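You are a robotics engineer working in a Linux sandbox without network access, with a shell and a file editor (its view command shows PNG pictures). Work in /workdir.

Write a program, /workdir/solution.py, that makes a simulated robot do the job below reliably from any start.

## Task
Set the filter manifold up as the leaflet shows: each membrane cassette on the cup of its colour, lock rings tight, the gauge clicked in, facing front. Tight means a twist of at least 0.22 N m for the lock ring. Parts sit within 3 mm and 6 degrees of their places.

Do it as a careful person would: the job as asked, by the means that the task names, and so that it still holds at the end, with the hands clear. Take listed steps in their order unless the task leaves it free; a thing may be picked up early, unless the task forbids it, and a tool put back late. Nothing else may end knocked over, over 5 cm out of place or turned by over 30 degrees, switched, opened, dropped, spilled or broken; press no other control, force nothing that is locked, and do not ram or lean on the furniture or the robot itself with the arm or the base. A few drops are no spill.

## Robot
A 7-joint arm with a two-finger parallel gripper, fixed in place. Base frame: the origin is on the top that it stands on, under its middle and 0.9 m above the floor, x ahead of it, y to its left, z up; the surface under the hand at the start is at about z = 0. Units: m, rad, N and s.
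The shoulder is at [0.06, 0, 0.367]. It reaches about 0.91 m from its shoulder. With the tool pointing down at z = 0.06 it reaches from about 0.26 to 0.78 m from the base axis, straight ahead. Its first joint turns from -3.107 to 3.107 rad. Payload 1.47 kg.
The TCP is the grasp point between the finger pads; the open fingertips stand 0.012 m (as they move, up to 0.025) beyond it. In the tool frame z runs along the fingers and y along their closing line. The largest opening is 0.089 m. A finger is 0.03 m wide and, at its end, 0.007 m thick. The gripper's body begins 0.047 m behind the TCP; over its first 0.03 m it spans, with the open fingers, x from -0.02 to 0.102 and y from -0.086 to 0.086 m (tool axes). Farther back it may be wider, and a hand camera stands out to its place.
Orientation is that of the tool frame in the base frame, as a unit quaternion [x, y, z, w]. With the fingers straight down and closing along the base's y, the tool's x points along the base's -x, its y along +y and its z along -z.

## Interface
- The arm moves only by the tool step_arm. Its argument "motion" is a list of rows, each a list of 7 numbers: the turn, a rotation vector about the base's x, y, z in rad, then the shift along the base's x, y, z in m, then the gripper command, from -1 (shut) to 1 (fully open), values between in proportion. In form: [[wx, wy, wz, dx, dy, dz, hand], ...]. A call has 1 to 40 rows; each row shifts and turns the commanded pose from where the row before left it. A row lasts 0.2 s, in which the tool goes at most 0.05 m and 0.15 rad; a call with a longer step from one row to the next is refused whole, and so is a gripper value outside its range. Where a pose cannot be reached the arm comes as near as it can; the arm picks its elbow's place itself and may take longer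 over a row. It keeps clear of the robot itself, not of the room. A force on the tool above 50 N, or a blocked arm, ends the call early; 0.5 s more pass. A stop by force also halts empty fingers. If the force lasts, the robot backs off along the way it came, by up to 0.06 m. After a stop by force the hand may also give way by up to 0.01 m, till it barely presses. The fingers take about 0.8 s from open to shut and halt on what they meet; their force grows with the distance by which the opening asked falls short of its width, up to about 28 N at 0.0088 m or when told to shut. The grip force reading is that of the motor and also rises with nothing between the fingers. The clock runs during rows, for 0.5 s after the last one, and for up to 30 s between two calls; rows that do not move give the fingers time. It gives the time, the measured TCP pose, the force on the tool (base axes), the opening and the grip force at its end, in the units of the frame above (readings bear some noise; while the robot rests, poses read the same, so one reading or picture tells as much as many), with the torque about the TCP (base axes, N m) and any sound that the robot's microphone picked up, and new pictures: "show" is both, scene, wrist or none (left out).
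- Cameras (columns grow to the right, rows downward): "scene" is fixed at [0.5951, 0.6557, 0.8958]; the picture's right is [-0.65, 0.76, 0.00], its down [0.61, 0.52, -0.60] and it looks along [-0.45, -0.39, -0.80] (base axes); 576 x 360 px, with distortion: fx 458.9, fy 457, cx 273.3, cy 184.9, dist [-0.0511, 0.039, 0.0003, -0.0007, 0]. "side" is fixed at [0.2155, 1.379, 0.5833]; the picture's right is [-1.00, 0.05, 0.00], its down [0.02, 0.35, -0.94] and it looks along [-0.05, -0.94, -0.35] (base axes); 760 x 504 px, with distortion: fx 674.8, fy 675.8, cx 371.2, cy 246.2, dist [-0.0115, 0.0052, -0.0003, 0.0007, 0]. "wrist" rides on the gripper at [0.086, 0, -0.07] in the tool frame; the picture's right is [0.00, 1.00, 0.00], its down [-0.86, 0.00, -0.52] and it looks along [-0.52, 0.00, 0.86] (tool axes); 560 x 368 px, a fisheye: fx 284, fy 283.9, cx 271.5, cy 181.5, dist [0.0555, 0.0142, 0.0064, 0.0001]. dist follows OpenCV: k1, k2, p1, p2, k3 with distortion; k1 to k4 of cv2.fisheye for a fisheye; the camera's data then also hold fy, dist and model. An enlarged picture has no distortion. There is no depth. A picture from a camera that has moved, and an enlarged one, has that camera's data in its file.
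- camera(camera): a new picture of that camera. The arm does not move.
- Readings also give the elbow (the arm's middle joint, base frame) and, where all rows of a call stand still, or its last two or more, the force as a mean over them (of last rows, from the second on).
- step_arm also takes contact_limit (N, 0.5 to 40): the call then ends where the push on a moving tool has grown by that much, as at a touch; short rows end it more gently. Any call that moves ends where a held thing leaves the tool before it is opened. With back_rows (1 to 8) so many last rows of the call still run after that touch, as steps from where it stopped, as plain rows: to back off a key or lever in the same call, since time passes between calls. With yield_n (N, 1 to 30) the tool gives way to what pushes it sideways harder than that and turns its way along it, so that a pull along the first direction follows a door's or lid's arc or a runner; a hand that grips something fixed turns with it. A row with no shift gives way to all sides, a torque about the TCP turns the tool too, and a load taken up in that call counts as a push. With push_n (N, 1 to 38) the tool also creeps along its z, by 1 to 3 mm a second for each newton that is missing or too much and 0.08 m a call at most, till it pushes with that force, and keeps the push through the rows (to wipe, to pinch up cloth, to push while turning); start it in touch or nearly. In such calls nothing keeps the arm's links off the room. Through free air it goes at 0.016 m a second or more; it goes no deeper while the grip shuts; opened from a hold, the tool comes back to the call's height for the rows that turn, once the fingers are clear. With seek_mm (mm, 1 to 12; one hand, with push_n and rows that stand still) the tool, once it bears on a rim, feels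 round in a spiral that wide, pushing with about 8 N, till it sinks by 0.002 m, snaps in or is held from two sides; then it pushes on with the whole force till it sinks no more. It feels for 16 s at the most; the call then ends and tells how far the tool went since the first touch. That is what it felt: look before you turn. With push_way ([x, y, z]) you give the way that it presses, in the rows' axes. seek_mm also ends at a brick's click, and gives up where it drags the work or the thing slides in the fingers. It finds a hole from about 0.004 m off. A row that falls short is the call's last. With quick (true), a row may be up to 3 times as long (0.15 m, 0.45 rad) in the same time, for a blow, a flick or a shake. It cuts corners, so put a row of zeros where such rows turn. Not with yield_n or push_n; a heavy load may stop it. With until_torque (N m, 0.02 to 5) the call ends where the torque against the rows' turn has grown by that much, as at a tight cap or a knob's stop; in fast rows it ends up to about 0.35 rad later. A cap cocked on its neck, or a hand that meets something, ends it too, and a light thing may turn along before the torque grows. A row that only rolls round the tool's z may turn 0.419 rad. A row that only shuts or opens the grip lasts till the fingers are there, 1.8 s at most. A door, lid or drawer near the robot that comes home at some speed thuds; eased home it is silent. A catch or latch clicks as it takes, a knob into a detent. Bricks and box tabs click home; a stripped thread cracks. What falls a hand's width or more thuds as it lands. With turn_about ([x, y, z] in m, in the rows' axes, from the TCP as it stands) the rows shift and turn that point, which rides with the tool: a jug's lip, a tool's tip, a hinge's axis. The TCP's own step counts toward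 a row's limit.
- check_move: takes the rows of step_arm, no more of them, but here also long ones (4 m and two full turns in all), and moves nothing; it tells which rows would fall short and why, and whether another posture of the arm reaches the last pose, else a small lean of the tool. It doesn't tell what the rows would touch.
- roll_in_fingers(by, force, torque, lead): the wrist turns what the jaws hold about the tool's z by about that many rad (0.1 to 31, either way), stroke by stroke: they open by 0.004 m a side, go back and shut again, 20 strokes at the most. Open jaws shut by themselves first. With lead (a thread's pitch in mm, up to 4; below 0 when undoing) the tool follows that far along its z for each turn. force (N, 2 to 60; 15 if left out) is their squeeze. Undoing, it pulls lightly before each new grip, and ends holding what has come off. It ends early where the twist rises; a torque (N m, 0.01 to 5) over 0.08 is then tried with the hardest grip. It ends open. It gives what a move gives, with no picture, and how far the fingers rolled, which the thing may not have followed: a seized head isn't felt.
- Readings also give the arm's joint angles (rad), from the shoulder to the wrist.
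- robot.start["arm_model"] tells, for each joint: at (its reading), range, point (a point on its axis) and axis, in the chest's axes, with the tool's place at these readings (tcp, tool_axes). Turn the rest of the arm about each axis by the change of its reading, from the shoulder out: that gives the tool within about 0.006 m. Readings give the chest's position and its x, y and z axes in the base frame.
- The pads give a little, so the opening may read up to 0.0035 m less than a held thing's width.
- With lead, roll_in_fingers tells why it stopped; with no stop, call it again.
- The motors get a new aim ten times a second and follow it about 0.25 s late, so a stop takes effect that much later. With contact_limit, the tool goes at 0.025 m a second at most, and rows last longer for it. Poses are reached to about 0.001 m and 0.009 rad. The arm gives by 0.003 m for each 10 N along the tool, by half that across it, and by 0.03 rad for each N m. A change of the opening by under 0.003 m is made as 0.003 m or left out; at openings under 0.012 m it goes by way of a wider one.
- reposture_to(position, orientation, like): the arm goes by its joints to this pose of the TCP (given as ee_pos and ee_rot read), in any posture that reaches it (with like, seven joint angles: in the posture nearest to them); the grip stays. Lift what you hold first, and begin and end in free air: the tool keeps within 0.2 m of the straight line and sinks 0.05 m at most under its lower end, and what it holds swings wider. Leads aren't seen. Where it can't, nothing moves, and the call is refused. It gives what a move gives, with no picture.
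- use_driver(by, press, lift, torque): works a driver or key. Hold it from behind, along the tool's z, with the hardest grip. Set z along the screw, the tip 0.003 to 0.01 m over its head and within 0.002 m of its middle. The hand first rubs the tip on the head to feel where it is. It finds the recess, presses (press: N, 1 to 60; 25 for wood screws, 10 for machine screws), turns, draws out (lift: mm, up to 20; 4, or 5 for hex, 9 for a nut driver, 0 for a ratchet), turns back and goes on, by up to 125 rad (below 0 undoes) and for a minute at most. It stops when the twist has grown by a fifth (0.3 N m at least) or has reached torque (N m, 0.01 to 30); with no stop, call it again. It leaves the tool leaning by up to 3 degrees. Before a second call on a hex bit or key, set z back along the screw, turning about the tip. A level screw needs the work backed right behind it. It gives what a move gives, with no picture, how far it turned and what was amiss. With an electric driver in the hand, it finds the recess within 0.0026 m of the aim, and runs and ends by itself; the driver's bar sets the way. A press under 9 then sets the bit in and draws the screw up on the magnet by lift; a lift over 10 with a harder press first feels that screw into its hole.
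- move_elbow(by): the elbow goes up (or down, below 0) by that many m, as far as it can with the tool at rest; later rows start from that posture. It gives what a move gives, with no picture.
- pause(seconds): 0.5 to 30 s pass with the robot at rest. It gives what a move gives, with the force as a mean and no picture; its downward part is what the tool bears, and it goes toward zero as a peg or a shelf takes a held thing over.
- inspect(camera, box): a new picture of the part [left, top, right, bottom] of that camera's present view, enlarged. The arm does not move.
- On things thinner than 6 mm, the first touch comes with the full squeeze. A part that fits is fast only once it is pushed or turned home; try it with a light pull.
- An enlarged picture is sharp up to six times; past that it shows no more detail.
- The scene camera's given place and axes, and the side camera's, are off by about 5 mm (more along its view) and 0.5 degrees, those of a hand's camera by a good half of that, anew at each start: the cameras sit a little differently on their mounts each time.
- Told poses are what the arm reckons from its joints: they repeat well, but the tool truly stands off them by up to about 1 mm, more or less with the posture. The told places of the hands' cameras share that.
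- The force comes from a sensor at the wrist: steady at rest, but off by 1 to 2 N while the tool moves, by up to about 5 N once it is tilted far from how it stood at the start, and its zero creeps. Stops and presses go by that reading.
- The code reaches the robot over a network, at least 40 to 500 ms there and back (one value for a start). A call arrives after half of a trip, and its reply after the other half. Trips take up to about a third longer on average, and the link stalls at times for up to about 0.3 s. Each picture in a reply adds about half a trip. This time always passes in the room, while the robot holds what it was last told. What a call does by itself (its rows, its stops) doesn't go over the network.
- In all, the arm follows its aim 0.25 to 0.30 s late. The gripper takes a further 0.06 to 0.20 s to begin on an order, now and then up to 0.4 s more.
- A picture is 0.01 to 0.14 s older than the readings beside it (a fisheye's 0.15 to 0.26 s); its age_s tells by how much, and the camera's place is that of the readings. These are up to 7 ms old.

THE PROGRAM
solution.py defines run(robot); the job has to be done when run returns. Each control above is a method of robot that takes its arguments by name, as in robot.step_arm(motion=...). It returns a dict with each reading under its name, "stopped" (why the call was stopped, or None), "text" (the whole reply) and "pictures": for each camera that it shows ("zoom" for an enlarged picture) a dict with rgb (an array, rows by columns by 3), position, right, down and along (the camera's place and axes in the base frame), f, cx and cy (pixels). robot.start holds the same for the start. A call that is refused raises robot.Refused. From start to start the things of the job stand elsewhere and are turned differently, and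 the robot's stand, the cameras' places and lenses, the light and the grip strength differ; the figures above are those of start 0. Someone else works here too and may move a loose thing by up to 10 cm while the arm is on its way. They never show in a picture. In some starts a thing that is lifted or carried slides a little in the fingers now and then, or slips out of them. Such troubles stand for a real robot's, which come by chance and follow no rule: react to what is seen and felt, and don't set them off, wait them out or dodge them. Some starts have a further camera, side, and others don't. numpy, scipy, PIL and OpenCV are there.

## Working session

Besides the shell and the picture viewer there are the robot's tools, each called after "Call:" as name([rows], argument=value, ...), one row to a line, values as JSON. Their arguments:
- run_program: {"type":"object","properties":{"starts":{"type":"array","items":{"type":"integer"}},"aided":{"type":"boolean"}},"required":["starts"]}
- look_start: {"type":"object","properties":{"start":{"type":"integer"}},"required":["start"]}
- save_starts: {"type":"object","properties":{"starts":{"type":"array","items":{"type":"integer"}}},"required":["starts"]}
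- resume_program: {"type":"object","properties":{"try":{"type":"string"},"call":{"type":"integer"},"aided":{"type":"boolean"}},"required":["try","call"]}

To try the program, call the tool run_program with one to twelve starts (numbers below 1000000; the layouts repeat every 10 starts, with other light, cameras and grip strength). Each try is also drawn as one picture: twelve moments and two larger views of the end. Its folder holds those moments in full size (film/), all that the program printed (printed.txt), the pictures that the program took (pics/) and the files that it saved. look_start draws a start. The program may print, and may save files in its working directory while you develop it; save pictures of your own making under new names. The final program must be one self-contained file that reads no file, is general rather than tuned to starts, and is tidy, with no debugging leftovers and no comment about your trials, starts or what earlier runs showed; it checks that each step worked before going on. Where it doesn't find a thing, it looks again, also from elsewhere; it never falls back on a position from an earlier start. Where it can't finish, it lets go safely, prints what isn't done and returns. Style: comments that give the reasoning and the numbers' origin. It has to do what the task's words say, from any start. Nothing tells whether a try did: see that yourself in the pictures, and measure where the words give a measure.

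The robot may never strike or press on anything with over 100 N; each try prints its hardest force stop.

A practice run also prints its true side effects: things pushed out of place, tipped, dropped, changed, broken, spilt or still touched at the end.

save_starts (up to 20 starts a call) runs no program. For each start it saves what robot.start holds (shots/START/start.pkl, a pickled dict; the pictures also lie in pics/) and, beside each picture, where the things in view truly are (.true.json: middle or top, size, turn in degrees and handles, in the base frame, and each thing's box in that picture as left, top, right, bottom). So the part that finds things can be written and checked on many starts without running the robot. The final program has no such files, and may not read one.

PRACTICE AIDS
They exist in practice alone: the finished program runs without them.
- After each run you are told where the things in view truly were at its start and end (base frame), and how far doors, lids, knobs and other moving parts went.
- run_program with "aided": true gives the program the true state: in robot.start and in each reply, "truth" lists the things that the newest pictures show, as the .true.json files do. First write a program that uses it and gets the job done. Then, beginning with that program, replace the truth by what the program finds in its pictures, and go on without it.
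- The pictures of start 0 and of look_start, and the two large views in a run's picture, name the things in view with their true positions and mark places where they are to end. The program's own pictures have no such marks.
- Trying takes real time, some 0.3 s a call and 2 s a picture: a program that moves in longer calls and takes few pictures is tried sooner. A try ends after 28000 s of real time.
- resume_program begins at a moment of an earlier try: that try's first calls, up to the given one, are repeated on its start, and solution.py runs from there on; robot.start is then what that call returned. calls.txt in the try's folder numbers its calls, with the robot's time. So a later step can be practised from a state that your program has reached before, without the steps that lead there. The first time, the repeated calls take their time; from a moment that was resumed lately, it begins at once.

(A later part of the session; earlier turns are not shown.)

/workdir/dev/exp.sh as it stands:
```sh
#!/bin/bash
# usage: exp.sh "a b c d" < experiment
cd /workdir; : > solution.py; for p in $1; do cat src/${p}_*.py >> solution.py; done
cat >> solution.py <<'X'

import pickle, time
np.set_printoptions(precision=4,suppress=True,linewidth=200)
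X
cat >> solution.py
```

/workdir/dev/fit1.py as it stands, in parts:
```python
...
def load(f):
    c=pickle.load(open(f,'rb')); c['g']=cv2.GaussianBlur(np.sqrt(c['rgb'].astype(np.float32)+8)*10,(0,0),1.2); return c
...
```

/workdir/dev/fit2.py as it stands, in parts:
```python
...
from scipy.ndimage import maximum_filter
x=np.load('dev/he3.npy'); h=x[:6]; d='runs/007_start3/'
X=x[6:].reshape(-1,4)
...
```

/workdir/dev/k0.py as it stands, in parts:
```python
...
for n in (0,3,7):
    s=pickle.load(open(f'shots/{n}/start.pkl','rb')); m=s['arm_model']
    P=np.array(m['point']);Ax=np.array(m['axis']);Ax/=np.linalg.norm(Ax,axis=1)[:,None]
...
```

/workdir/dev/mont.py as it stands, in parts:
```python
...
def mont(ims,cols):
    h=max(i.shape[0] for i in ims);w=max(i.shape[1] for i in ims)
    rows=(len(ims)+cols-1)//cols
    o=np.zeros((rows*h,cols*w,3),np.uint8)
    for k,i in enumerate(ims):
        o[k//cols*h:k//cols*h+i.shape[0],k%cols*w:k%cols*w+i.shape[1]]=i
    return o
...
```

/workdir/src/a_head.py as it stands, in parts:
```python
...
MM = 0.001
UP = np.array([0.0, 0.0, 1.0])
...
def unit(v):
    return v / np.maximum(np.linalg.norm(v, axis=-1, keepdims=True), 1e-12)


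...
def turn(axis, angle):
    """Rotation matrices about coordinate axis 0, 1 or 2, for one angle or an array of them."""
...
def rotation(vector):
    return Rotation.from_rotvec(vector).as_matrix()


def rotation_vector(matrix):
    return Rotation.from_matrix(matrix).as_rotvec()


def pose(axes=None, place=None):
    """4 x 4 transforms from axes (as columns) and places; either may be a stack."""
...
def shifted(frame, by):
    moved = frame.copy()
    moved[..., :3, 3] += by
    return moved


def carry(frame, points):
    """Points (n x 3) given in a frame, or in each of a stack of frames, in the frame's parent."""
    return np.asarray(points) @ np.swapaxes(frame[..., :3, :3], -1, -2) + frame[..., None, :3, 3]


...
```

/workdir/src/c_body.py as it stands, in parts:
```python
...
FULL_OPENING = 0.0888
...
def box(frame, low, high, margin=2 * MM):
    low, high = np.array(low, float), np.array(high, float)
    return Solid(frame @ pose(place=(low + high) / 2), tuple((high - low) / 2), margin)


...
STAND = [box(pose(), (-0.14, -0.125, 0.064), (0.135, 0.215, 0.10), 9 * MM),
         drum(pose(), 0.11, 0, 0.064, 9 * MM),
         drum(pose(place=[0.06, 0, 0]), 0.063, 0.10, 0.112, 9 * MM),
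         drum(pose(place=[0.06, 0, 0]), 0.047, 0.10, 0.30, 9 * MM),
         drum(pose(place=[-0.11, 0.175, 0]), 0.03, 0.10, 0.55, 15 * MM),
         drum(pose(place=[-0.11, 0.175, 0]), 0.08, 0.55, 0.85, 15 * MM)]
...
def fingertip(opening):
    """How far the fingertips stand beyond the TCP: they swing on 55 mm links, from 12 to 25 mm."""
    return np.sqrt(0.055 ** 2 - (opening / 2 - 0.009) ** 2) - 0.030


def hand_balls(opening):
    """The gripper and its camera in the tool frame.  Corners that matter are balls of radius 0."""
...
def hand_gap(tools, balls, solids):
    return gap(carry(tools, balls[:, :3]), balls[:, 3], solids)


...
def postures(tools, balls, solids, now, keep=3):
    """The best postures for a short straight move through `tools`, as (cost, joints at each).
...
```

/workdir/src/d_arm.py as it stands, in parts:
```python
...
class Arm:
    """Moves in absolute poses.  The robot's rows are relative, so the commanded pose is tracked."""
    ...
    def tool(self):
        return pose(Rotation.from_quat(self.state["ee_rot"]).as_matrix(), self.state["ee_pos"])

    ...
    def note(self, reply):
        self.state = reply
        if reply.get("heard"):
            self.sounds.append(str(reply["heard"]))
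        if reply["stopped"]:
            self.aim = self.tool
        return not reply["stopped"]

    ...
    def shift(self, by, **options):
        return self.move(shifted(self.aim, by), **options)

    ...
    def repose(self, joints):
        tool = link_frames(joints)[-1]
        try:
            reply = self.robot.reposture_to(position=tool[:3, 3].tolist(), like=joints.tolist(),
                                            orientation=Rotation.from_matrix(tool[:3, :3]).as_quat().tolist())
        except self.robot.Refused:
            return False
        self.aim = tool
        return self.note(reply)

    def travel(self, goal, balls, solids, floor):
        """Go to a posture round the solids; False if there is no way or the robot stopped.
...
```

View /workdir/dev/v.png

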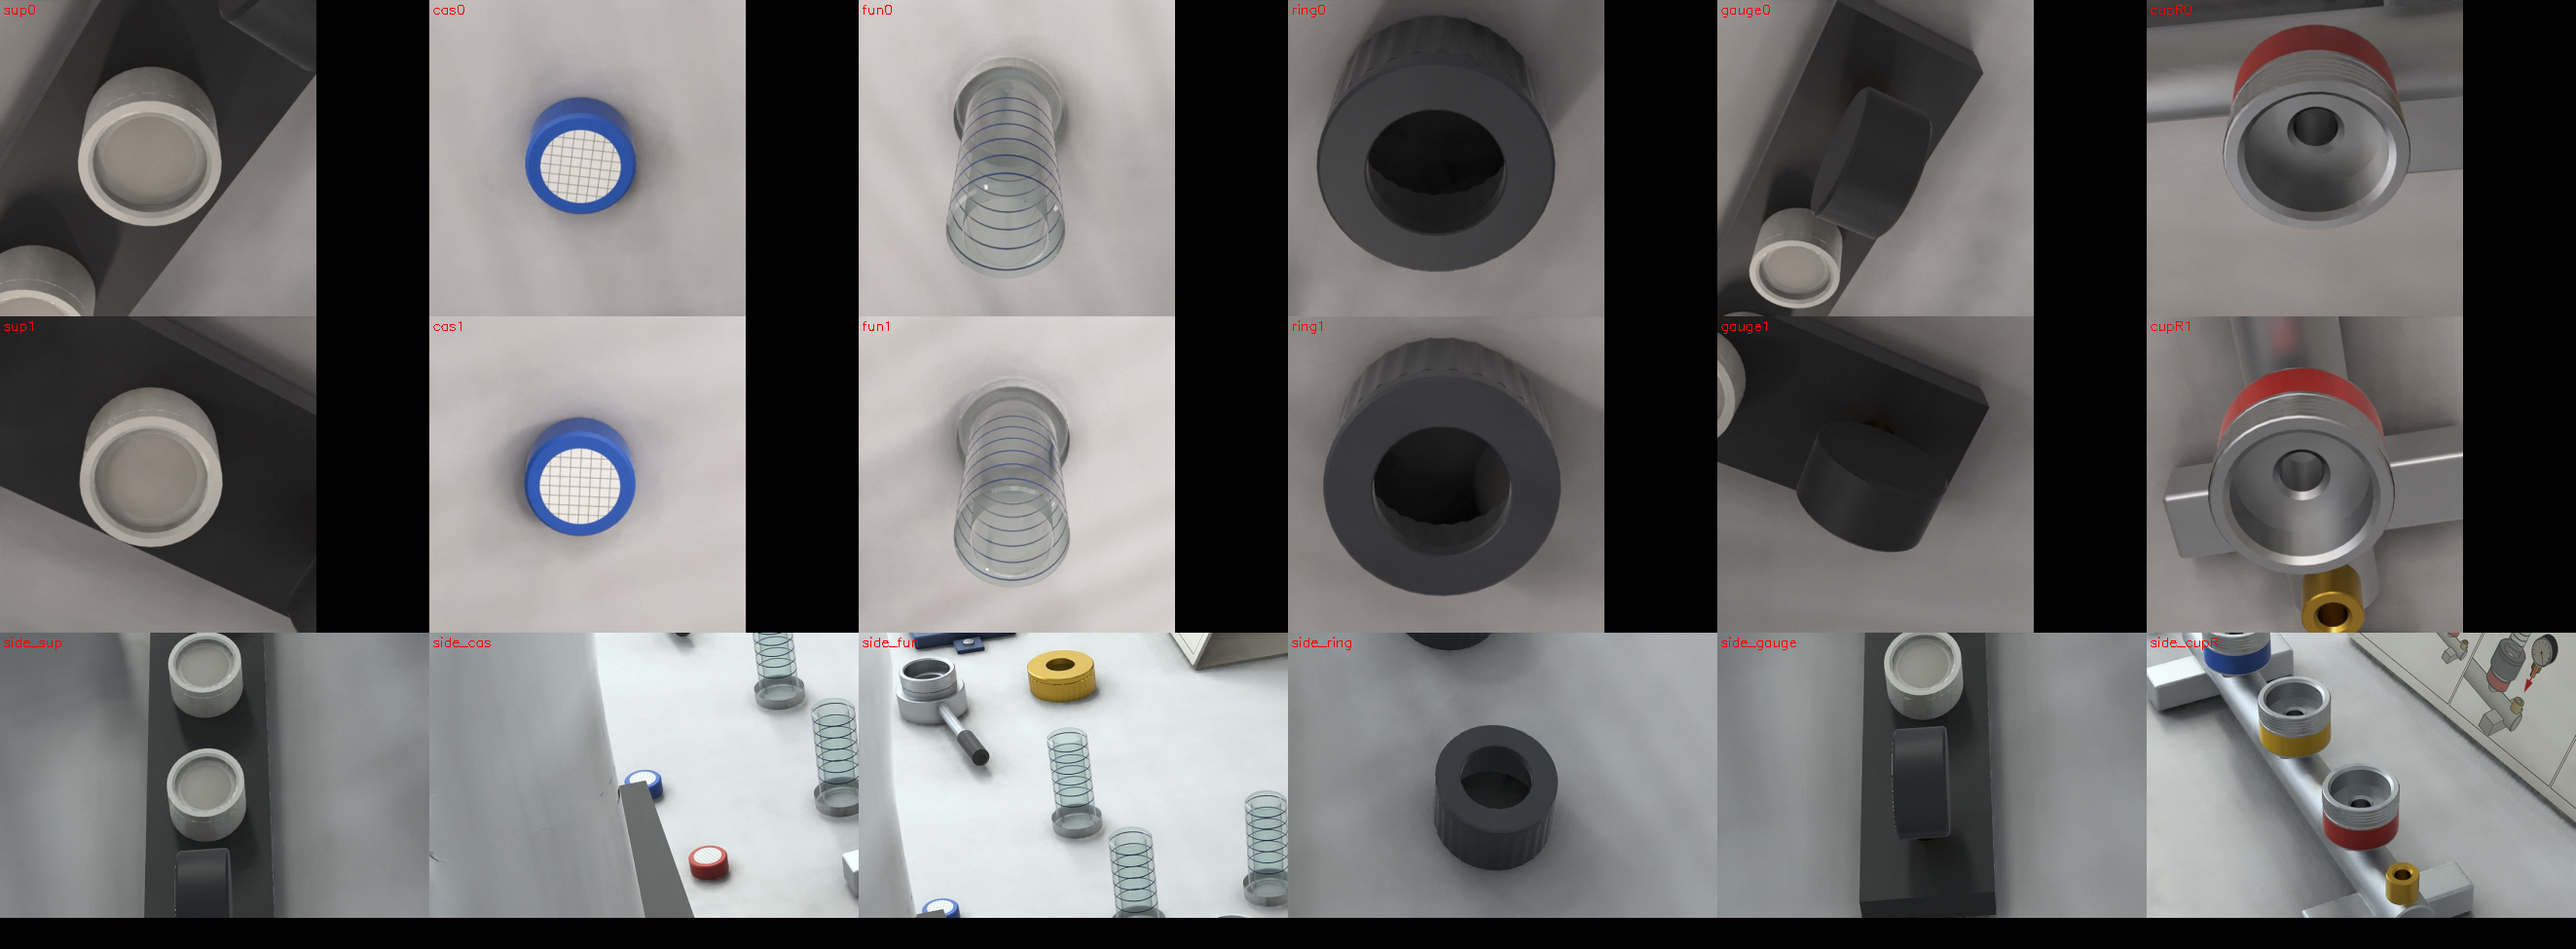

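```bash
cd /workdir; cat > src/e_see.py <<'E'


# ---------------------------------------------------------------------------------------------
# Seeing.  Every part is made of turned shapes, so its outline in a picture is a few circles and
# wall lines.  Poses are found by how well the picture's edges run along that outline, which
# depends little on light or colour cast.
# ---------------------------------------------------------------------------------------------
class Lathe:
    """A turned shape, in mm: its section (r, z), the circles that show as edges, and its walls."""
    CELL = 0.25 * MM

    def __init__(self, section, rims, walls=(), frame=None):
        self.rims, self.walls = np.array(rims) * MM, np.array(walls).reshape(-1, 3) * MM
        self.frame = pose() if frame is None else frame
        self.opaque = np.zeros((400, 128), np.uint8)
        if section:
            cells = np.round(np.array(section) * MM / self.CELL).astype(np.int32) + [0, 8]
            cv2.fillPoly(self.opaque, [cells], 1)
            self.opaque = cv2.erode(self.opaque, np.ones((3, 3), np.uint8))

    def outline(self, eye, spacing):
        """Points on the outline as seen from `eye`, and its direction at each, in the shape's frame."""
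        points, along = [], []
        for radius, z in self.rims:
            a = np.linspace(0, 2 * np.pi, max(10, int(2 * np.pi * radius / spacing)), endpoint=False) + z / MM
            points.append(np.c_[radius * np.cos(a), radius * np.sin(a), np.full(len(a), z)])
            along.append(np.c_[-np.sin(a), np.cos(a), 0 * a])
        for radius, low, high in self.walls:
            if np.hypot(*eye[:2]) > radius:
                z = np.linspace(low, high, int((high - low) / spacing) + 3)[1:-1]
                for side in (-1, 1):
                    a = np.arctan2(eye[1], eye[0]) + side * np.arccos(radius / np.hypot(*eye[:2]))
                    points.append(np.c_[0 * z + radius * np.cos(a), 0 * z + radius * np.sin(a), z])
                    along.append(np.tile(UP, (len(z), 1)))
        return np.concatenate(points), np.concatenate(along)

    def hides(self, points, eye):
        """Whether the shape stands between points and the eye, both in the shape's frame."""
        way = unit(eye - points)
        nearest = np.maximum(np.sum(([0, 0, 0.04] - points) * way, -1) - 0.05, 0)
        steps = points[:, None] + way[:, None] * (nearest[:, None] + np.arange(0.7, 100, 1.4) * MM)[..., None]
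        column = np.minimum(np.hypot(steps[..., 0], steps[..., 1]) / self.CELL + 0.5, 127).astype(int)
        row = np.clip(steps[..., 2] / self.CELL + 8.5, 0, 399).astype(int)
        return self.opaque[row, column].any(1)


def blocks(solid, points, eye):
    """Whether a solid, taken as a box, stands between points and the eye."""
    half = np.array(solid.half if len(solid.half) == 3 else (solid.half[0], *solid.half))
    into = np.linalg.inv(solid.frame)
    start, end = carry(into, points), carry(into, [eye])
    way = end - start + 1e-12
    first, second = (-half - start) / way, (half - start) / way
    return np.maximum(np.minimum(first, second).max(1), 0) < np.minimum(np.maximum(first, second).min(1), 1)


def finger_boxes(tool, opening):
    """What the fingers hide from the wrist camera: pads, ribs and links, with 1 mm to spare."""
    y, z = opening / 2 / MM, fingertip(opening) / MM
    sizes = [((-16, y - 0.5, z - 40), (16, y + 8, z + 1)), ((-9, y + 5, z - 50), (9, y + 16, z - 7)),
             ((-18, y - 4, z - 90), (18, y + 50, z - 38))]
    return [box(tool @ pose(turn(2, side)), np.array(low) * MM, np.array(high) * MM)
            for side in (0, np.pi) for low, high in sizes]


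def sample(image, pixels):
    flat = pixels.reshape(-1, pixels.shape[-2], 2).astype(np.float32)
    return cv2.remap(image, flat, None, cv2.INTER_LINEAR).reshape(*pixels.shape[:-1], -1)


class View:
    """A picture of the wrist camera.  `mount` holds how the camera truly sits, against its told place."""

    def __init__(self, picture, tool, opening, mount):
        self.rgb, self.tool, self.mount = picture["rgb"], tool, mount
        axes = np.column_stack([picture["right"], picture["down"], picture["along"]])
        self.on_tool = np.linalg.inv(tool) @ pose(Rotation.from_matrix(axes).as_matrix(), picture["position"])
        self.focal = np.array([picture["f"], picture.get("fy", picture["f"])])
        self.centre = np.array([picture["cx"], picture["cy"]])
        self.fisheye = picture["dist"] if picture.get("model") == "fisheye" else None
        self.size = np.array(self.rgb.shape[1::-1])
        self.screens = finger_boxes(tool, opening) + [STAND[0], STAND[3]]
        self.fields = {}

    @property
    def frame(self):
        return self.tool @ self.mount @ self.on_tool

    @property
    def eye(self):
        return self.frame[:3, 3]

    def pixels(self, local):
        """Pixels of points that are given in the camera's axes."""
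        x, y, z = local[..., 0], local[..., 1], local[..., 2]
        if self.fisheye is None:
            scale = 1 / np.maximum(z, 1e-4)
        else:
            aside = np.maximum(np.hypot(x, y), 1e-9)
            angle = np.minimum(np.arctan2(aside, z), 1.4)
            scale = angle * np.polyval([*self.fisheye[::-1], 1], angle ** 2) / aside
        return np.stack([x * scale, y * scale], -1) * self.focal + self.centre

    def project(self, points):
        frame = self.frame
        return self.pixels((points - frame[:3, 3]) @ frame[:3, :3])

    def shows(self, points, border=3):
        pixels = self.project(points)
        seen = np.all((pixels > border) & (pixels < self.size - border), -1)
        for solid in self.screens:
            seen &= ~blocks(solid, points, self.eye)
        return seen

    def pixel_size(self, point):
        return np.linalg.norm(point - self.eye) / self.focal[0]

    def edges(self, blur):
        """The colour structure tensor as (strength, strength cos 2a, strength sin 2a) and its noise.

        Logarithms make the strength a contrast, the same in shade as in light.  Smoothing the
        tensor merges the two flanks of a thin line into one ridge along its middle.
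        """
        if blur not in self.fields:
            image = cv2.GaussianBlur(np.log(self.rgb.astype(np.float32) + 25), (0, 0), 0.7 * blur)
            gx, gy = (cv2.Sobel(image, cv2.CV_32F, *order, scale=blur / 8) for order in ((1, 0), (0, 1)))
            xx, yy, xy = (gx * gx).sum(2), (gy * gy).sum(2), (gx * gy).sum(2)
            tensor = cv2.GaussianBlur(np.dstack([xx + yy, xx - yy, 2 * xy]), (0, 0), 0.8 * blur)
            self.fields[blur] = tensor, max(6 * float(np.percentile(tensor[..., 0], 30)), 0.012 ** 2)
        return self.fields[blur]

    def grain(self, blur):
        """Edge directions alone: each clear edge counts as 1, whatever its contrast."""
        if ("grain", blur) not in self.fields:
            tensor, noise = self.edges(blur)
            self.fields["grain", blur] = tensor[..., 1:] / (tensor[..., :1] + noise)
        return self.fields["grain", blur]

    def outline(self, shape, frame, spacing, others=()):
        """The visible outline of a shape: points, their pixels' normals, and the visible share."""
        eye, found = self.eye, []
        for lathe in shape:
            at = frame @ lathe.frame
            points, along = lathe.outline(carry(np.linalg.inv(at), [eye])[0], spacing)
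            found.append(np.c_[carry(at, points), along @ at[:3, :3].T])
        found = np.concatenate(found)
        counts = []
        for group in ([(shape, frame)], others):
            for lathes, at in group:
                for lathe in lathes:
                    into = np.linalg.inv(at @ lathe.frame)
                    found = found[~lathe.hides(carry(into, found[:, :3]), carry(into, [eye])[0])]
            counts.append(len(found))
        points, along = np.hsplit(found[self.shows(found[:, :3])], 2)
        run = unit(self.project(points + 0.1 * MM * along) - self.project(points))
        return points, run[:, ::-1] * [1, -1], len(points) / max(counts[0], 1)


def match(views, shape, frame, offsets, step, others=()):
    """How well edges run along the outline for each offset of the pose: about 0 by chance, 1 at best.

    `step` is the offsets' spacing; edges are blurred to it, so that none is stepped over.
    """
    total, weight = np.zeros(len(offsets)), 0.0
    for view in views:
        if np.any(np.abs(view.project(frame[:3, 3]) - view.size / 2) > view.size / 2 + 40):
            continue
        points, normals, share = view.outline(shape, frame, 3 * MM + step, others)
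        if share < 0.25:
            continue
        size = view.pixel_size(frame[:3, 3])
        blur = float(2 ** (np.round(2 * np.log2(max(0.6 * step / size, 0.7))) / 2))
        seen = view.frame
        local = ((points - seen[:3, 3]) @ seen[:3, :3])[None] + (offsets @ seen[:3, :3])[:, None]
        wanted = np.c_[normals[:, 0] ** 2 - normals[:, 1] ** 2, 2 * normals[:, 0] * normals[:, 1]]
        grain = sample(view.grain(blur), view.pixels(local.astype(np.float32)))
        total += share / size * np.einsum("opk,pk->o", grain, wanted) / len(points)
        weight += share / size
    return total / max(weight, 1e-9)


def grid(reach, step, axes=np.eye(3)[:2]):
    ticks = np.arange(-round(reach / step), round(reach / step) + 1) * step
    return np.stack(np.meshgrid(*[ticks] * len(axes), indexing="ij"), -1).reshape(-1, len(axes)) @ axes


def nudged(frame, change):
    """A pose shifted by change[:3] and turned about its own origin by the rotation vector change[3:]."""
    return pose(rotation(change[3:]) @ frame[:3, :3], frame[:3, 3] + change[:3])


def edge_marks(view, shape, frame, reach, others=()):
    """For each outline point the best edge within `reach` across it: (point in the shape's frame,
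    normal, edge pixel, weight).  Nearer edges are preferred, as chamfers put rims side by side."""
    points, normals, _ = view.outline(shape, frame, 1.2 * MM, others)
    if not len(points):
        return points, normals, normals, np.zeros(0)
    size = view.pixel_size(frame[:3, 3])
    tensor, noise = view.edges(1.4 if size < 0.5 * MM else 0.7)
    span = np.ceil(max(reach / size, 1.5))
    across = np.arange(-span - 0.5, span + 0.6, 0.5)
    pixels = view.project(points)
    t = sample(tensor, pixels[:, None] + normals[:, None] * across[:, None])
    nx, ny = normals.T[:, :, None]
    aligned = np.maximum(t[..., 1] * (nx ** 2 - ny ** 2) + t[..., 2] * 2 * nx * ny, 0)
    left, middle, right = np.sqrt(aligned[:, :-2]), np.sqrt(aligned[:, 1:-1]), np.sqrt(aligned[:, 2:])
    peak = (middle >= left) & (middle > right) & (aligned[:, 1:-1] > 0.6 * t[:, 1:-1, 0])
    rows, best = np.arange(len(points)), np.argmax(peak * middle * np.exp(-(across[1:-1] / span) ** 2 * 1.5), 1)
    left, middle, right, peak = (a[rows, best] for a in (left, middle, right, peak))
    found = across[1:-1][best] + peak * 0.25 * (right - left) / np.maximum(2 * middle - left - right, 1e-9)
    weight = peak * middle ** 2 / (middle ** 2 + noise)
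    return carry(np.linalg.inv(frame), points), normals, pixels + normals * found[:, None], weight


def edge_misses(view, frame, marks):
    """Weighted distances of marked edges from the outline at this pose, in mm on the part."""
    points, normals, pixels, weight = marks
    miss = np.sum((view.project(carry(frame, points)) - pixels) * normals, 1)
    return miss * weight * view.pixel_size(frame[:3, 3]) / MM


def refine(views, shape, frame, spread, others=()):
    """Fit a pose to the edges.  `spread` (6 x n) spans its freedom, each column as long as is likely.

    Returns the pose and the share of its visible outline that has an edge on it.
    """
    change = np.zeros(spread.shape[1])
    for reach in (1.2 * MM, 0.7 * MM, 0.5 * MM):
        marks = [edge_marks(view, shape, nudged(frame, spread @ change), reach, others) for view in views]

        def misses(x):
            at = nudged(frame, spread @ x)
            return np.concatenate([edge_misses(v, at, m) for v, m in zip(views, marks)] + [0.2 * x])

        change = least_squares(misses, change, loss="cauchy", f_scale=reach / MM / 4, max_nfev=12).x
    weights = np.concatenate([m[3] for m in marks])
    on_edge = weights * (np.abs(misses(change)[:len(weights)]) < 0.3 * weights)
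    return nudged(frame, spread @ change), on_edge.sum() / max(len(weights), 30)
E
cat > src/f_parts.py <<'E'


# ---------------------------------------------------------------------------------------------
# The parts, measured in enlarged pictures.  Each has its origin under its foot and z up its axis.
# ---------------------------------------------------------------------------------------------
SUPPORT_SHAPE = [Lathe([(0, 0), (5, 0), (5, 14), (16, 14), (16, 34), (14, 34), (12.8, 32.8), (12.8, 30), (0, 30)],
                       [(16, 34), (14, 34), (12.8, 32.8), (12.8, 30), (16, 14), (5, 0)], [(16, 14, 34), (5, 0, 14)])]
CASSETTE_SHAPE = [Lathe([(0, 0), (12.5, 0), (12.5, 10.3), (11.8, 11), (0, 11)],
                        [(9.1, 11), (12.5, 10.3), (12.5, 0)], [(12.5, 0, 10)])]
FUNNEL_SHAPE = [Lathe(None, [(14.4, z) for z in range(28, 74, 9)] + [(18.5, 0), (18.5, 8)], [(14.4, 10, 75)])]
RING_SHAPE = [Lathe([(22, 0), (26, 0), (26, 30), (25, 31), (15.2, 31), (15.2, 25), (22, 25)],
                    [(26, 30), (15.2, 30.7), (26, 0), (22, 0)], [(26, 0, 30)])]
GAUGE_SHAPE = [Lathe([(0, 0), (4, 0), (4, 12), (8, 12), (8, 24), (0, 24)], [(4, 0), (8, 12)], [(4, 0, 12), (8, 12, 23)]),
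               Lathe([(0, 0), (20, 0), (20, 20), (0, 20)], [(20, 0.7), (20, 19.3), (17.5, 20)], [(20, 0, 20)],
                     pose(turn(0, np.pi / 2), [0, 10 * MM, 43 * MM]))]
CUP_SHAPE = [Lathe([(0, 47), (21, 47), (21, 75), (18, 75), (16.5, 73.3), (16.5, 62.7), (7, 62.7), (5.6, 61), (5.6, 50), (0, 50)],
                   [(21, 74), (18, 75), (16.5, 73.3), (7, 62.7), (5.6, 61), (21.2, 61), (21.2, 48)], [(21.2, 48, 74)])]
PORT_SHAPE = [Lathe([(4.2, 38), (9, 38), (9, 54), (5.7, 54), (4.2, 52.5)], [(9, 53.5), (5.7, 54), (4.2, 52.5)], [(9, 42, 53)])]
E
cat > dev/env.py <<'E'
import pickle,glob,json,sys,time
sys.path.insert(0,'/workdir/dev'); from mont import mont; import L
exec(''.join(open(f).read() for f in sorted(glob.glob('/workdir/src/[a-y]_*.py'))))
np.set_printoptions(precision=4,suppress=True,linewidth=200)
def zview(f,mount):
    c=pickle.load(open(f,'rb')); return View(c,pose(Rotation.from_quat(c['ee_rot']).as_matrix(),c['ee_pos']),c['w'],mount)
def overlay(v,items,k=1,spacing=1.5*MM,others=()):
    im=cv2.resize(v.rgb[...,::-1].copy(),None,fx=k,fy=k,interpolation=cv2.INTER_CUBIC)
    for shape,frame in items:
        P,n,s=v.outline(shape,frame,spacing,others)
        for u in v.project(P): cv2.circle(im,tuple(int(round(a*8)) for a in (u+.5)*k-.5),8,(0,255,0),-1,cv2.LINE_AA,3)
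    return im
E
cat > dev/t.py <<'E'
exec(open('dev/env.py').read())
mount=pose()
S=dict(cas=(CASSETTE_SHAPE,0),sup=(SUPPORT_SHAPE,.006),ring=(RING_SHAPE,0),fun=(FUNNEL_SHAPE,0),port=(PORT_SHAPE,0),cupY=(CUP_SHAPE,0),cupR=(CUP_SHAPE,0),gauge=(GAUGE_SHAPE,.008))
obs=[]
for n,(shape,z) in S.items():
    for k in range(3):
        f=f'runs/007_start3/{n}{k}.pkl'; v=zview(f,mount); P=pickle.load(open(f,'rb'))['P']
        fr=pose(turn(2,np.radians(-106)),[P[0],P[1],z]); t=time.time()
        for reach,step in((.012,.0015),(.002,.0005)):
            o=grid(reach,step); sc=match([v],shape,fr,o,step); fr=shifted(fr,o[sc.argmax()])
        fr2,q=refine([v],shape,fr,np.eye(6)[:,:3]*.003)
        print(n,k,fr[:3,3],'%.2f'%sc.max(),fr2[:3,3],'%.2f'%q,'%.2fs'%(time.time()-t)); obs.append((n,v,shape,fr2))
print(obs[0][1].on_tool,obs[4][1].on_tool)
cv2.imwrite('dev/v.png',mont([overlay(v,[(s,f)],.8) for n,v,s,f in obs[::3]],4))
E
python3 dev/t.py
```

```text
cas 0 [0.147 0.361 0.   ] 0.97 [0.1472 0.3614 0.0012] 0.95 0.17s
cas 1 [0.1495 0.3595 0.    ] 0.97 [0.1489 0.3598 0.0012] 0.96 0.16s
cas 2 [0.1485 0.3635 0.    ] 0.97 [0.1488 0.3635 0.0011] 0.96 0.16s
sup 0 [ 0.143 -0.298  0.006] 0.92 [ 0.1436 -0.2994  0.0084] 0.83 0.17s
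sup 1 [ 0.14   -0.2985  0.006 ] 0.89 [ 0.1412 -0.2982  0.0086] 0.86 0.18s
sup 2 [ 0.144 -0.301  0.006] 0.85 [ 0.1427 -0.3017  0.0085] 0.82 0.17s
ring 0 [ 0.27   -0.3315  0.    ] 0.86 [ 0.2702 -0.3323  0.0021] 0.81 0.18s
ring 1 [ 0.267  -0.3325  0.    ] 0.89 [ 0.2674 -0.3319  0.0019] 0.86 0.32s
ring 2 [ 0.2705 -0.3345  0.    ] 0.88 [ 0.27   -0.3348  0.0018] 0.89 0.30s
fun 0 [0.2655 0.4525 0.    ] 0.71 [0.2661 0.4538 0.0019] 0.53 0.33s
fun 1 [0.2665 0.4505 0.    ] 0.71 [0.2661 0.4509 0.0008] 0.54 0.33s
fun 2 [0.2675 0.454  0.    ] 0.72 [0.2692 0.4536 0.0022] 0.61 0.31s
port 0 [ 0.3221 -0.0584  0.    ] 0.91 [ 0.323  -0.0589  0.0014] 0.80 0.29s
port 1 [ 0.3211 -0.0614  0.    ] 0.93 [ 0.3213 -0.0608  0.0014] 0.91 0.32s
port 2 [ 0.3251 -0.0599  0.    ] 0.93 [ 0.3256 -0.0577 -0.0029] 0.70 0.41s
cupY 0 [0.3089 0.082  0.    ] 0.82 [0.3104 0.0826 0.0023] 0.80 0.34s
cupY 1 [0.3099 0.079  0.    ] 0.90 [0.3097 0.0802 0.0021] 0.82 0.34s
cupY 2 [0.3124 0.083  0.    ] 0.91 [0.3129 0.0822 0.0017] 0.82 0.39s
cupR 0 [ 0.3173 -0.0071  0.    ] 0.85 [ 0.3185 -0.007   0.0021] 0.80 0.29s
cupR 1 [ 0.3168 -0.0101  0.    ] 0.83 [ 0.3169 -0.0092  0.0022] 0.80 0.32s
cupR 2 [ 0.3208 -0.0071  0.    ] 0.92 [ 0.3209 -0.0083  0.0019] 0.82 0.30s
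gauge 0 [ 0.1265 -0.3555  0.008 ] 0.72 [ 0.1267 -0.3572  0.0111] 0.55 0.29s
gauge 1 [ 0.1235 -0.3555  0.008 ] 0.80 [ 0.1245 -0.3556  0.01  ] 0.75 0.29s
gauge 2 [ 0.127 -0.359  0.008] 0.80 [ 0.1248 -0.3594  0.0109] 0.61 0.32s
[[-0.0003 -0.8559 -0.5172  0.0858]
 [ 1.      0.0003 -0.001   0.0012]
 [ 0.001  -0.5172  0.8559 -0.0696]
 [ 0.      0.      0.      1.    ]] [[ 0.0005 -0.8554 -0.518   0.0868]
 [ 1.      0.0005  0.0002  0.0008]
 [ 0.0001 -0.518   0.8554 -0.0698]
 [ 0.      0.      0.      1.    ]]
```

View /workdir/dev/v.png

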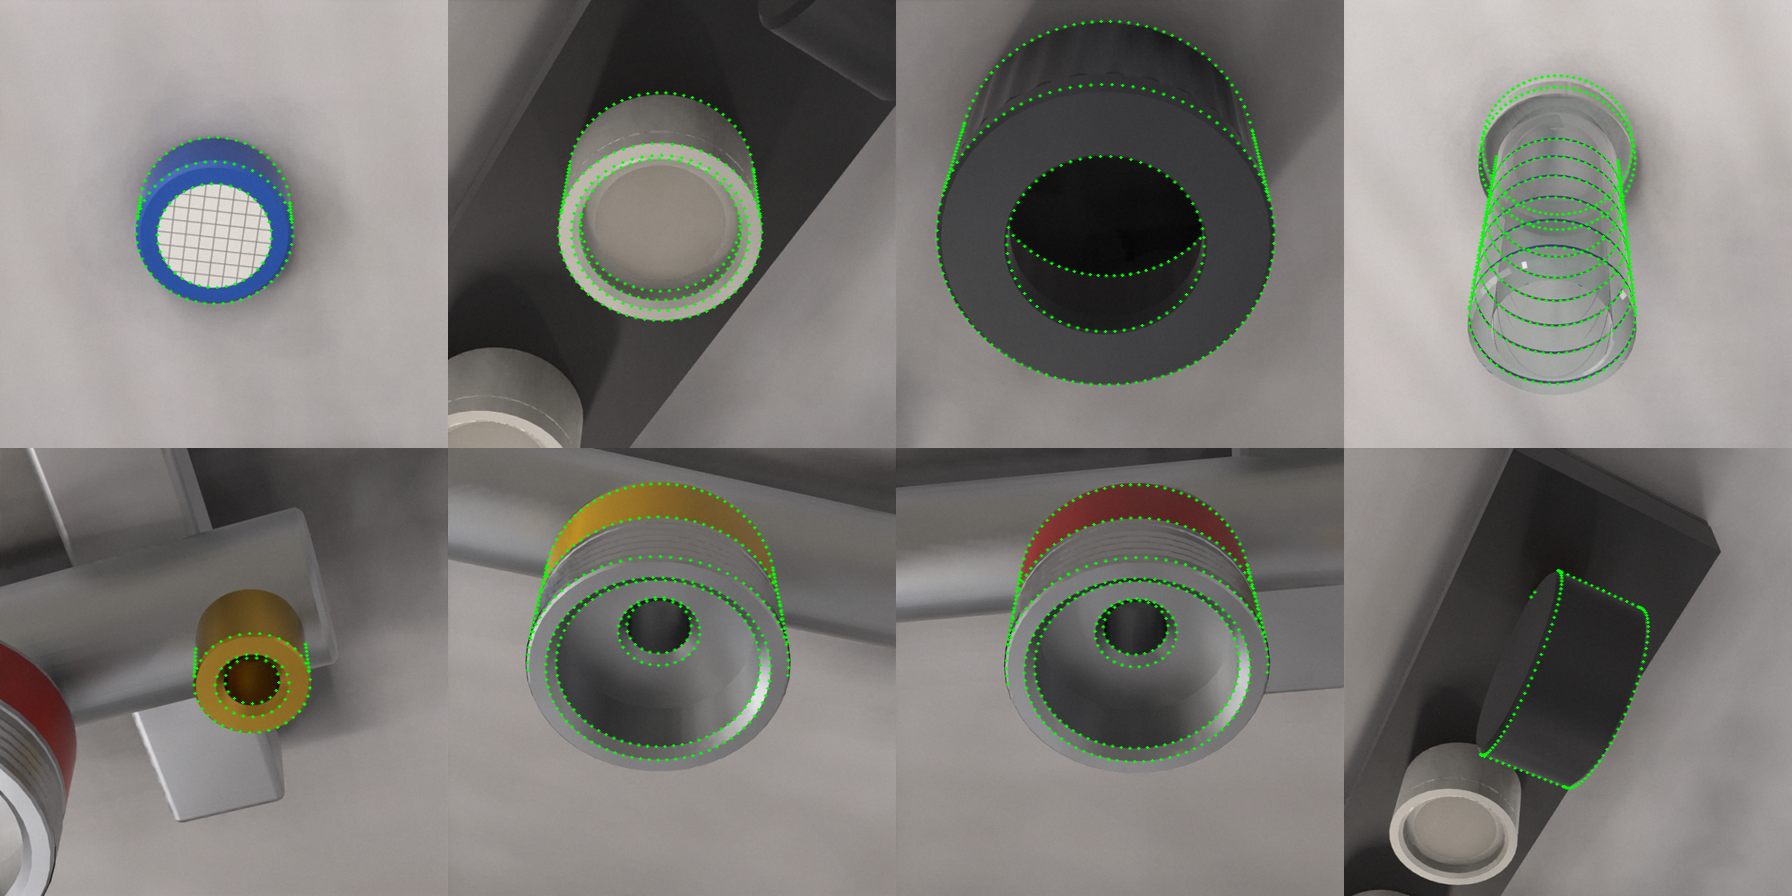

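```bash
cd /workdir; python3 - <<'E'
s=open('src/e_see.py').read()
a=s.index('class View:'); b=s.index('    @property\n    def eye')
s=s[:a]+'''CAMERA_ON_TOOL = pose(turn(1, -0.5440) @ turn(2, np.pi / 2), [0.086, 0, -0.07])  # as the robot tells it


class View:
    """A picture of the wrist camera.  `mount` is how the camera truly sits, against its told place."""

    def __init__(self, picture, opening, mount):
        self.rgb, self.mount = picture["rgb"], mount
        axes = np.column_stack([picture["right"], picture["down"], picture["along"]])
        self.told = pose(Rotation.from_matrix(axes).as_matrix(), picture["position"])
        self.tool = self.told @ np.linalg.inv(CAMERA_ON_TOOL)
        self.focal = np.array([picture["f"], picture.get("fy", picture["f"])])
        self.centre = np.array([picture["cx"], picture["cy"]])
        self.fisheye = picture["dist"] if picture.get("model") == "fisheye" else None
        self.size = np.array(self.rgb.shape[1::-1])
        self.screens = finger_boxes(self.tool, opening) + [STAND[0], STAND[3]]
        self.fields = {}

    @property
    def frame(self):
        return self.told @ self.mount

'''+s[b:]
open('src/e_see.py','w').write(s)
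s=open('dev/env.py').read()
s=s.replace("View(c,pose(Rotation.from_quat(c['ee_rot']).as_matrix(),c['ee_pos']),c['w'],mount)","View(c,c['w'],mount)")
s+='''
def survey(n,mount=None): return [View(p,p['width'],pose() if mount is None else mount) for p in pickle.load(open(L.SURV[n],'rb'))]
'''
open('dev/env.py','w').write(s)
E
cat > dev/cal.py <<'E'
exec(open('dev/env.py').read())
for p in pickle.load(open(L.SURV[0],'rb'))[:3]+[pickle.load(open(f'shots/{n}/start.pkl','rb')) for n in (1,2)]:
    if 'pictures' in p: p=dict(p['pictures']['wrist'],tool=pose(Rotation.from_quat(p['ee_rot']).as_matrix(),p['ee_pos']))
    d=np.linalg.inv(p['tool'])@View(p,.08,pose()).tool; print(d[:3,3],rotation_vector(d[:3,:3]))
mount=pose()
S=dict(cas=(CASSETTE_SHAPE,0),sup=(SUPPORT_SHAPE,.006),ring=(RING_SHAPE,0),fun=(FUNNEL_SHAPE,0),port=(PORT_SHAPE,0),cupY=(CUP_SHAPE,0),cupR=(CUP_SHAPE,0),cupB=(CUP_SHAPE,0))
V={n:[zview(f'runs/007_start3/{n}{k}.pkl',mount) for k in range(3)] for n in S}
mount[:]=nudged(pose(),np.load('dev/he3.npy')[:6])
F={}
for n,(shape,z) in S.items():
    P=pickle.load(open(f'runs/007_start3/{n}0.pkl','rb'))['P']; fr=pose(place=[P[0],P[1],z])
    for reach,step in((.012,.0015),(.002,.0005)):
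        o=grid(reach,step); sc=match(V[n],shape,fr,o,step); fr=shifted(fr,o[sc.argmax()])
    F[n]=fr
for it in range(4):
    M={n:[edge_marks(v,S[n][0],F[n],.0007) for v in V[n]] for n in S}; m0=mount.copy()
    def res(x):
        mount[:]=m0@nudged(pose(),x[:6]*[1,1,1,3,3,3]*MM)
        return np.concatenate([edge_misses(v,shifted(F[n],x[6+3*i:9+3*i]*MM),m) for i,n in enumerate(S) for v,m in zip(V[n],M[n])]+[x*.02])
    x=least_squares(res,np.zeros(6+3*len(S)),loss='cauchy',f_scale=.15).x; r=res(x)
    for i,n in enumerate(S): F[n]=shifted(F[n],x[6+3*i:9+3*i]*MM)
    print(np.median(abs(r)))
print(mount[:3,3],rotation_vector(mount[:3,:3]))
for n in S:
    print(n,F[n][:3,3]*1000,[(refine([v],S[n][0],F[n],np.eye(6)[:,:3]*.003)[0][:3,3]-F[n][:3,3]).round(5)*1000 for v in V[n]])
    la=S[n][0][0]; M=[edge_marks(v,S[n][0],F[n],.0008) for v in V[n]]
    for r,z in la.rims:
        def res(x):
            o=[]
            for v,m in zip(V[n],M):
                k=(abs(np.hypot(*m[0][:,:2].T)-r)<1e-6)&(abs(m[0][:,2]-z)<1e-6); p=m[0][k]*[1+x[0]*MM/r,1+x[0]*MM/r,1]+[0,0,x[1]*MM]
                o.append(edge_misses(v,F[n],(p,m[1][k],m[2][k],m[3][k])))
            return np.r_[np.concatenate(o),x*.1]
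        s=least_squares(res,[0.,0],loss='cauchy',f_scale=.15); w=np.concatenate([m[3][(abs(np.hypot(*m[0][:,:2].T)-r)<1e-6)&(abs(m[0][:,2]-z)<1e-6)] for m in M])
        if len(w): print('    ',round(r*1000,1),round(z*1000,1),'-> %.2f %.2f'%(r*1000+s.x[0],z*1000+s.x[1]),'n',len(w),'w %.2f res %.2f'%(w.mean(),abs(s.fun).mean()/w.mean()))
E
python3 dev/cal.py
```

```text
[ 0.0007 -0.0007  0.    ] [ 0.0002 -0.0013  0.0001]
[ 0.0007 -0.0001  0.0004] [ 0.     -0.0002  0.0009]
[ 0.0012 -0.0001  0.0004] [0.0006 0.0019 0.0005]
[0.0002 0.0005 0.0002] [ 0.0014 -0.0006 -0.0008]
[0.0003 0.0007 0.0002] [ 0.001   0.0004 -0.0012]
0.09956528995049686
0.10010454030666567
0.10296252176596352
0.1004460162205312
[ 0.0067  0.0023 -0.0041] [ 0.0001 -0.0286  0.0461]
cas [149.0755 361.5913   6.1912] [array([ 0.07, -0.22, -0.27]), array([ 0.02,  0.03, -0.21]), array([-0.28,  0.06, -0.42])]
     9.1 11.0 -> 9.08 11.20 n 141 w 1.00 res 0.06
     12.5 10.3 -> 12.54 10.09 n 195 w 0.99 res 0.06
     12.5 0.0 -> 12.46 0.17 n 97 w 0.99 res 0.12
sup [ 141.7488 -300.0379   12.9074] [array([ 0.04, -0.23,  0.2 ]), array([0.13, 0.09, 0.39]), array([-0.11, -0.02,  0.31])]
     16.0 34.0 -> 16.07 33.94 n 249 w 0.98 res 0.08
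     14.0 34.0 -> 13.86 33.99 n 219 w 0.77 res 0.12
     12.8 32.8 -> 12.86 32.81 n 201 w 0.97 res 0.08
     12.8 30.0 -> 13.02 29.40 n 111 w 0.90 res 0.22
     16.0 14.0 -> 16.06 14.85 n 120 w 1.00 res 0.06
ring [ 268.5954 -333.4946    6.5376] [array([ 0.12, -0.15,  0.26]), array([-0.01,  0.02,  0.11]), array([-0.03, -0.  ,  0.03])]
     26.0 30.0 -> 26.05 30.03 n 408 w 0.91 res 0.05
     15.2 30.7 -> 15.22 30.50 n 237 w 0.97 res 0.13
     26.0 0.0 -> 25.89 0.04 n 177 w 0.95 res 0.14
     22.0 0.0 -> 21.42 0.95 n 102 w 0.97 res 0.11
fun [267.5344 452.5365   4.6989] [array([0.18, 0.23, 0.4 ]), array([-1.31,  0.54,  2.46]), array([ 1.38, -0.93,  2.19])]
     14.4 28.0 -> 14.66 27.69 n 225 w 0.78 res 0.25
     14.4 37.0 -> 14.63 36.61 n 225 w 0.80 res 0.22
     14.4 46.0 -> 14.61 45.63 n 225 w 0.82 res 0.22
     14.4 55.0 -> 14.63 54.66 n 225 w 0.82 res 0.22
     14.4 64.0 -> 14.60 63.71 n 225 w 0.87 res 0.20
     14.4 73.0 -> 14.61 72.71 n 225 w 0.95 res 0.21
     18.5 0.0 -> 18.60 1.17 n 288 w 0.57 res 0.37
     18.5 8.0 -> 18.45 10.02 n 288 w 0.50 res 0.37
port [322.7797 -60.8065   6.4167] [array([-0.11, -0.04, -0.21]), array([-0.  , -0.06, -0.15]), array([ 0.67,  2.96, -4.66])]
     9.0 53.5 -> 9.01 53.48 n 141 w 0.99 res 0.13
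     5.7 54.0 -> 5.58 54.05 n 87 w 0.93 res 0.05
     4.2 52.5 -> 4.39 52.62 n 63 w 0.96 res 0.14
cupY [311.3697  80.9202   6.8093] [array([-0.02, -0.01,  0.18]), array([ 0.06,  0.05, -0.04]), array([-0.06,  0.18, -0.36])]
     21.0 74.0 -> 21.20 74.74 n 174 w 0.91 res 0.35
     18.0 75.0 -> 17.99 74.90 n 282 w 0.97 res 0.09
     16.5 73.3 -> 16.50 73.30 n 258 w 0.97 res 0.09
     7.0 62.7 -> 6.95 62.84 n 108 w 0.92 res 0.08
     5.6 61.0 -> 5.51 61.12 n 87 w 0.96 res 0.20
     21.2 61.0 -> 21.19 61.33 n 160 w 0.98 res 0.15
     21.2 48.0 -> 21.19 47.33 n 159 w 0.99 res 0.11
cupR [318.6336  -8.9964   6.9546] [array([-0.08,  0.04, -0.09]), array([-0.06, -0.06, -0.05]), array([ 0.09,  0.2 , -0.38])]
     21.0 74.0 -> 21.17 74.72 n 173 w 0.88 res 0.27
     18.0 75.0 -> 17.98 74.91 n 282 w 0.97 res 0.06
     16.5 73.3 -> 16.48 73.32 n 258 w 0.95 res 0.05
     7.0 62.7 -> 6.95 62.86 n 108 w 0.92 res 0.07
     5.6 61.0 -> 5.49 61.20 n 87 w 0.99 res 0.22
     21.2 61.0 -> 21.14 61.23 n 160 w 0.97 res 0.17
     21.2 48.0 -> 21.20 47.39 n 159 w 0.99 res 0.08
cupB [303.829  171.0544   6.8643] [array([-0.05, -0.  , -0.05]), array([ 0.09, -0.03, -0.08]), array([-0.15,  0.11, -0.26])]
     21.0 74.0 -> 21.08 74.47 n 173 w 0.88 res 0.28
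     18.0 75.0 -> 17.99 74.90 n 282 w 0.94 res 0.06
     16.5 73.3 -> 16.48 73.32 n 258 w 0.97 res 0.06
     7.0 62.7 -> 6.97 62.88 n 108 w 0.91 res 0.05
     5.6 61.0 -> 5.49 61.20 n 87 w 0.98 res 0.21
     21.2 61.0 -> 21.06 61.03 n 159 w 0.95 res 0.16
     21.2 48.0 -> 21.20 47.33 n 158 w 0.98 res 0.09
```

```bash
cd /workdir; cat > src/g_eye.py <<'E'


class Eye:
    """The wrist camera."""

    def __init__(self, arm):
        self.arm = arm
        self.mount = pose()
        self.lens = arm.robot.start["pictures"].get("wrist") or self.take(arm.robot.camera(camera="wrist"), "wrist")

    def take(self, reply, name):
        self.arm.note(reply)
        return reply["pictures"][name]

    def wide(self):
        return View(self.take(self.arm.robot.camera(camera="wrist"), "wrist"), self.arm.width, self.mount)

    def view_from(self, tool, opening):
        """The camera as it would stand with the tool there, for working out what it would see."""
        right, down, along, position = (tool @ CAMERA_ON_TOOL)[:3].T
        return View(dict(self.lens, right=right, down=down, along=along, position=position), opening, self.mount)

    def close(self, point, radius):
        """An enlarged picture of a ball of this radius round a point."""
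        view = self.view_from(self.arm.tool, self.arm.width)
        half = np.clip(1.1 * radius / view.pixel_size(point), 31, 170)  # 31 px: the sixfold limit of detail
        middle = np.clip(view.project(point), half, view.size - half)
        reply = self.arm.robot.inspect(camera="wrist", box=np.r_[middle - half, middle + half].tolist())
        return View(self.take(reply, "zoom"), self.arm.width, self.mount)
E
dev/exp.sh "a b c d e f g" <<'E'
def run(robot):
    arm=Arm(robot); eye=Eye(arm); out=[]
    arm.shift([0,0,max(0,.33-arm.tool[2,3])],step=.04)
    B=hand_balls(FULL_OPENING); S=STAND+[box(pose(),(-3,-3,-1),(3,3,.08)),box(pose(),(.47,-.2,0),(.7,.3,.27))]
    T=dict(cupY=((.311,.081,.062),.035),port=((.323,-.061,.05),.025),ring=((.267,-.332,.016),.045),gauge=((.124,-.356,.04),.045),sup=((.141,-.299,.03),.035),fun=((.267,.452,.038),.05),cas=((.148,.362,.006),.025))
    for n,(P,rad) in T.items():
        P=np.array(P); az=np.arctan2(P[1],P[0]-.06)
        for spin,tilt,off in ((0,-.4,0),(1.5,-.3,.04),(-1.5,0.3,-.04),(0,.45,0),(1.5,.3,0),(-1.5,-.4,0))[:6 if n in('cupY','fun','gauge') else 4]:
            R=turn(2,az+np.pi+spin)@turn(1,np.pi+tilt)
            for d in (.11,.13,.16,.2):
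                t=pose(R,P+R@([.086,off,-.07]*np.array([-1,1,-1])-(d+.06)*np.array([-.5175,0,.8557])))
                O=postures(t[None],B,S,arm.joints)
                if hand_gap(t[None],B,S)[0]>.01 and O and arm.travel(O[0][1][0],B,S,.12): break
            else: print('none',n,spin,tilt); continue
            before=arm.tool; v=eye.close(P,rad)
            f=lambda a:(a[:3,3]-t[:3,3])*1000
            if n in('cupY','ring'): print(n,d,'before',f(before).round(1),'after',f(arm.tool).round(1),'cam',f(v.tool).round(1),'rot',(rotation_vector(arm.tool[:3,:3]@t[:3,:3].T)*1000).round(1),(rotation_vector(v.tool[:3,:3]@t[:3,:3].T)*1000).round(1))
            out.append(dict(name=n,P=P,pic=arm.state['pictures']['zoom'],w=arm.width,tool=arm.tool))
    for k in range(6):
        arm.shift([.0004,0,0],rest=1); b=arm.tool; v=eye.wide(); t=arm.aim
        print('before',f(b).round(1),'after',f(arm.tool).round(1),'cam',f(v.tool).round(1))
    pickle.dump(out,open('cal.pkl','wb'))
E
```

```text
(no output)
```

Call:
run_program(starts=[3])

```text
start 3: the program crashed; ended at 12 s after 7 calls; force stops 0; side effects: none; picture: runs/022_start3/film.png
truly, at the start (base frame, m): filter manifold middle [0.309, 0.091, 0.038], turned -85.0 degrees; filter support middle [0.175, -0.184, 0.023], turned -106.0 degrees; blue membrane cassette middle [0.148, 0.362, 0.006], turned -110.0 degrees; filter funnel middle [0.273, 0.3, 0.038], turned -94.0 degrees; filter support middle [0.158, -0.241, 0.023], turned -106.0 degrees; yellow membrane cassette middle [0.051, 0.405, 0.006], turned -100.0 degrees; filter funnel middle [0.373, 0.315, 0.038], turned -105.0 degrees; filter support middle [0.141, -0.299, 0.023], turned -106.0 degrees; red membrane cassette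 middle [0.171, 0.256, 0.006], turned -65.0 degrees; filter funnel middle [0.267, 0.452, 0.038], turned -69.0 degrees; lock ring middle [0.333, -0.139, 0.016], turned -94.0 degrees; lock ring middle [0.294, -0.222, 0.016], turned -102.0 degrees; lock ring middle [0.267, -0.332, 0.016], turned -61.0 degrees; vacuum gauge middle [0.124, -0.356, 0.04], turned -106.0 degrees; filter manifold leaflet middle [0.541, 0.046, 0.133], turned -76.0 degrees; stem holder middle [0.149, -0.27, 0.01], turned -106.0 degrees
truly, at the end (base frame, m): filter manifold middle [0.309, 0.091, 0.038], turned -85.0 degrees; filter support middle [0.175, -0.184, 0.023], turned -106.0 degrees; blue membrane cassette middle [0.148, 0.362, 0.006], turned -110.0 degrees; filter funnel middle [0.273, 0.3, 0.038], turned -94.0 degrees; filter support middle [0.158, -0.241, 0.023], turned -106.0 degrees; yellow membrane cassette middle [0.051, 0.405, 0.006], turned -100.0 degrees; filter funnel middle [0.373, 0.315, 0.038], turned -105.0 degrees; filter support middle [0.141, -0.299, 0.023], turned -106.0 degrees; red membrane cassette middle [0.171, 0.256, 0.006], turned -65.0 degrees; filter funnel middle [0.267, 0.452, 0.038], turned -69.0 degrees; lock ring middle [0.333, -0.139, 0.016], turned -94.0 degrees; lock ring middle [0.294, -0.222, 0.016], turned -102.0 degrees; lock ring middle [0.267, -0.332, 0.016], turned -61.0 degrees; vacuum gauge middle [0.124, -0.356, 0.04], turned -106.0 degrees; filter manifold leaflet middle [0.541, 0.046, 0.133], turned -76.0 degrees; stem holder middle [0.149, -0.27, 0.01], turned -106.0 degrees
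none cupY 0 -0.4
Traceback (most recent call last):
  File "solution.py", line 737, in run
    before=arm.tool; v=eye.close(P,rad)
                       ~~~~~~~~~^^^^^^^
  File "solution.py", line 719, in close
    return View(self.take(reply, "zoom"), self.arm.width, self.mount)
                                          ^^^^^^^^^^^^^^
  File "solution.py", line 357, in width
    return self.state["grip_width"]
           ~~~~~~~~~~^^^^^^^^^^^^^^
KeyError: 'grip_width'
```

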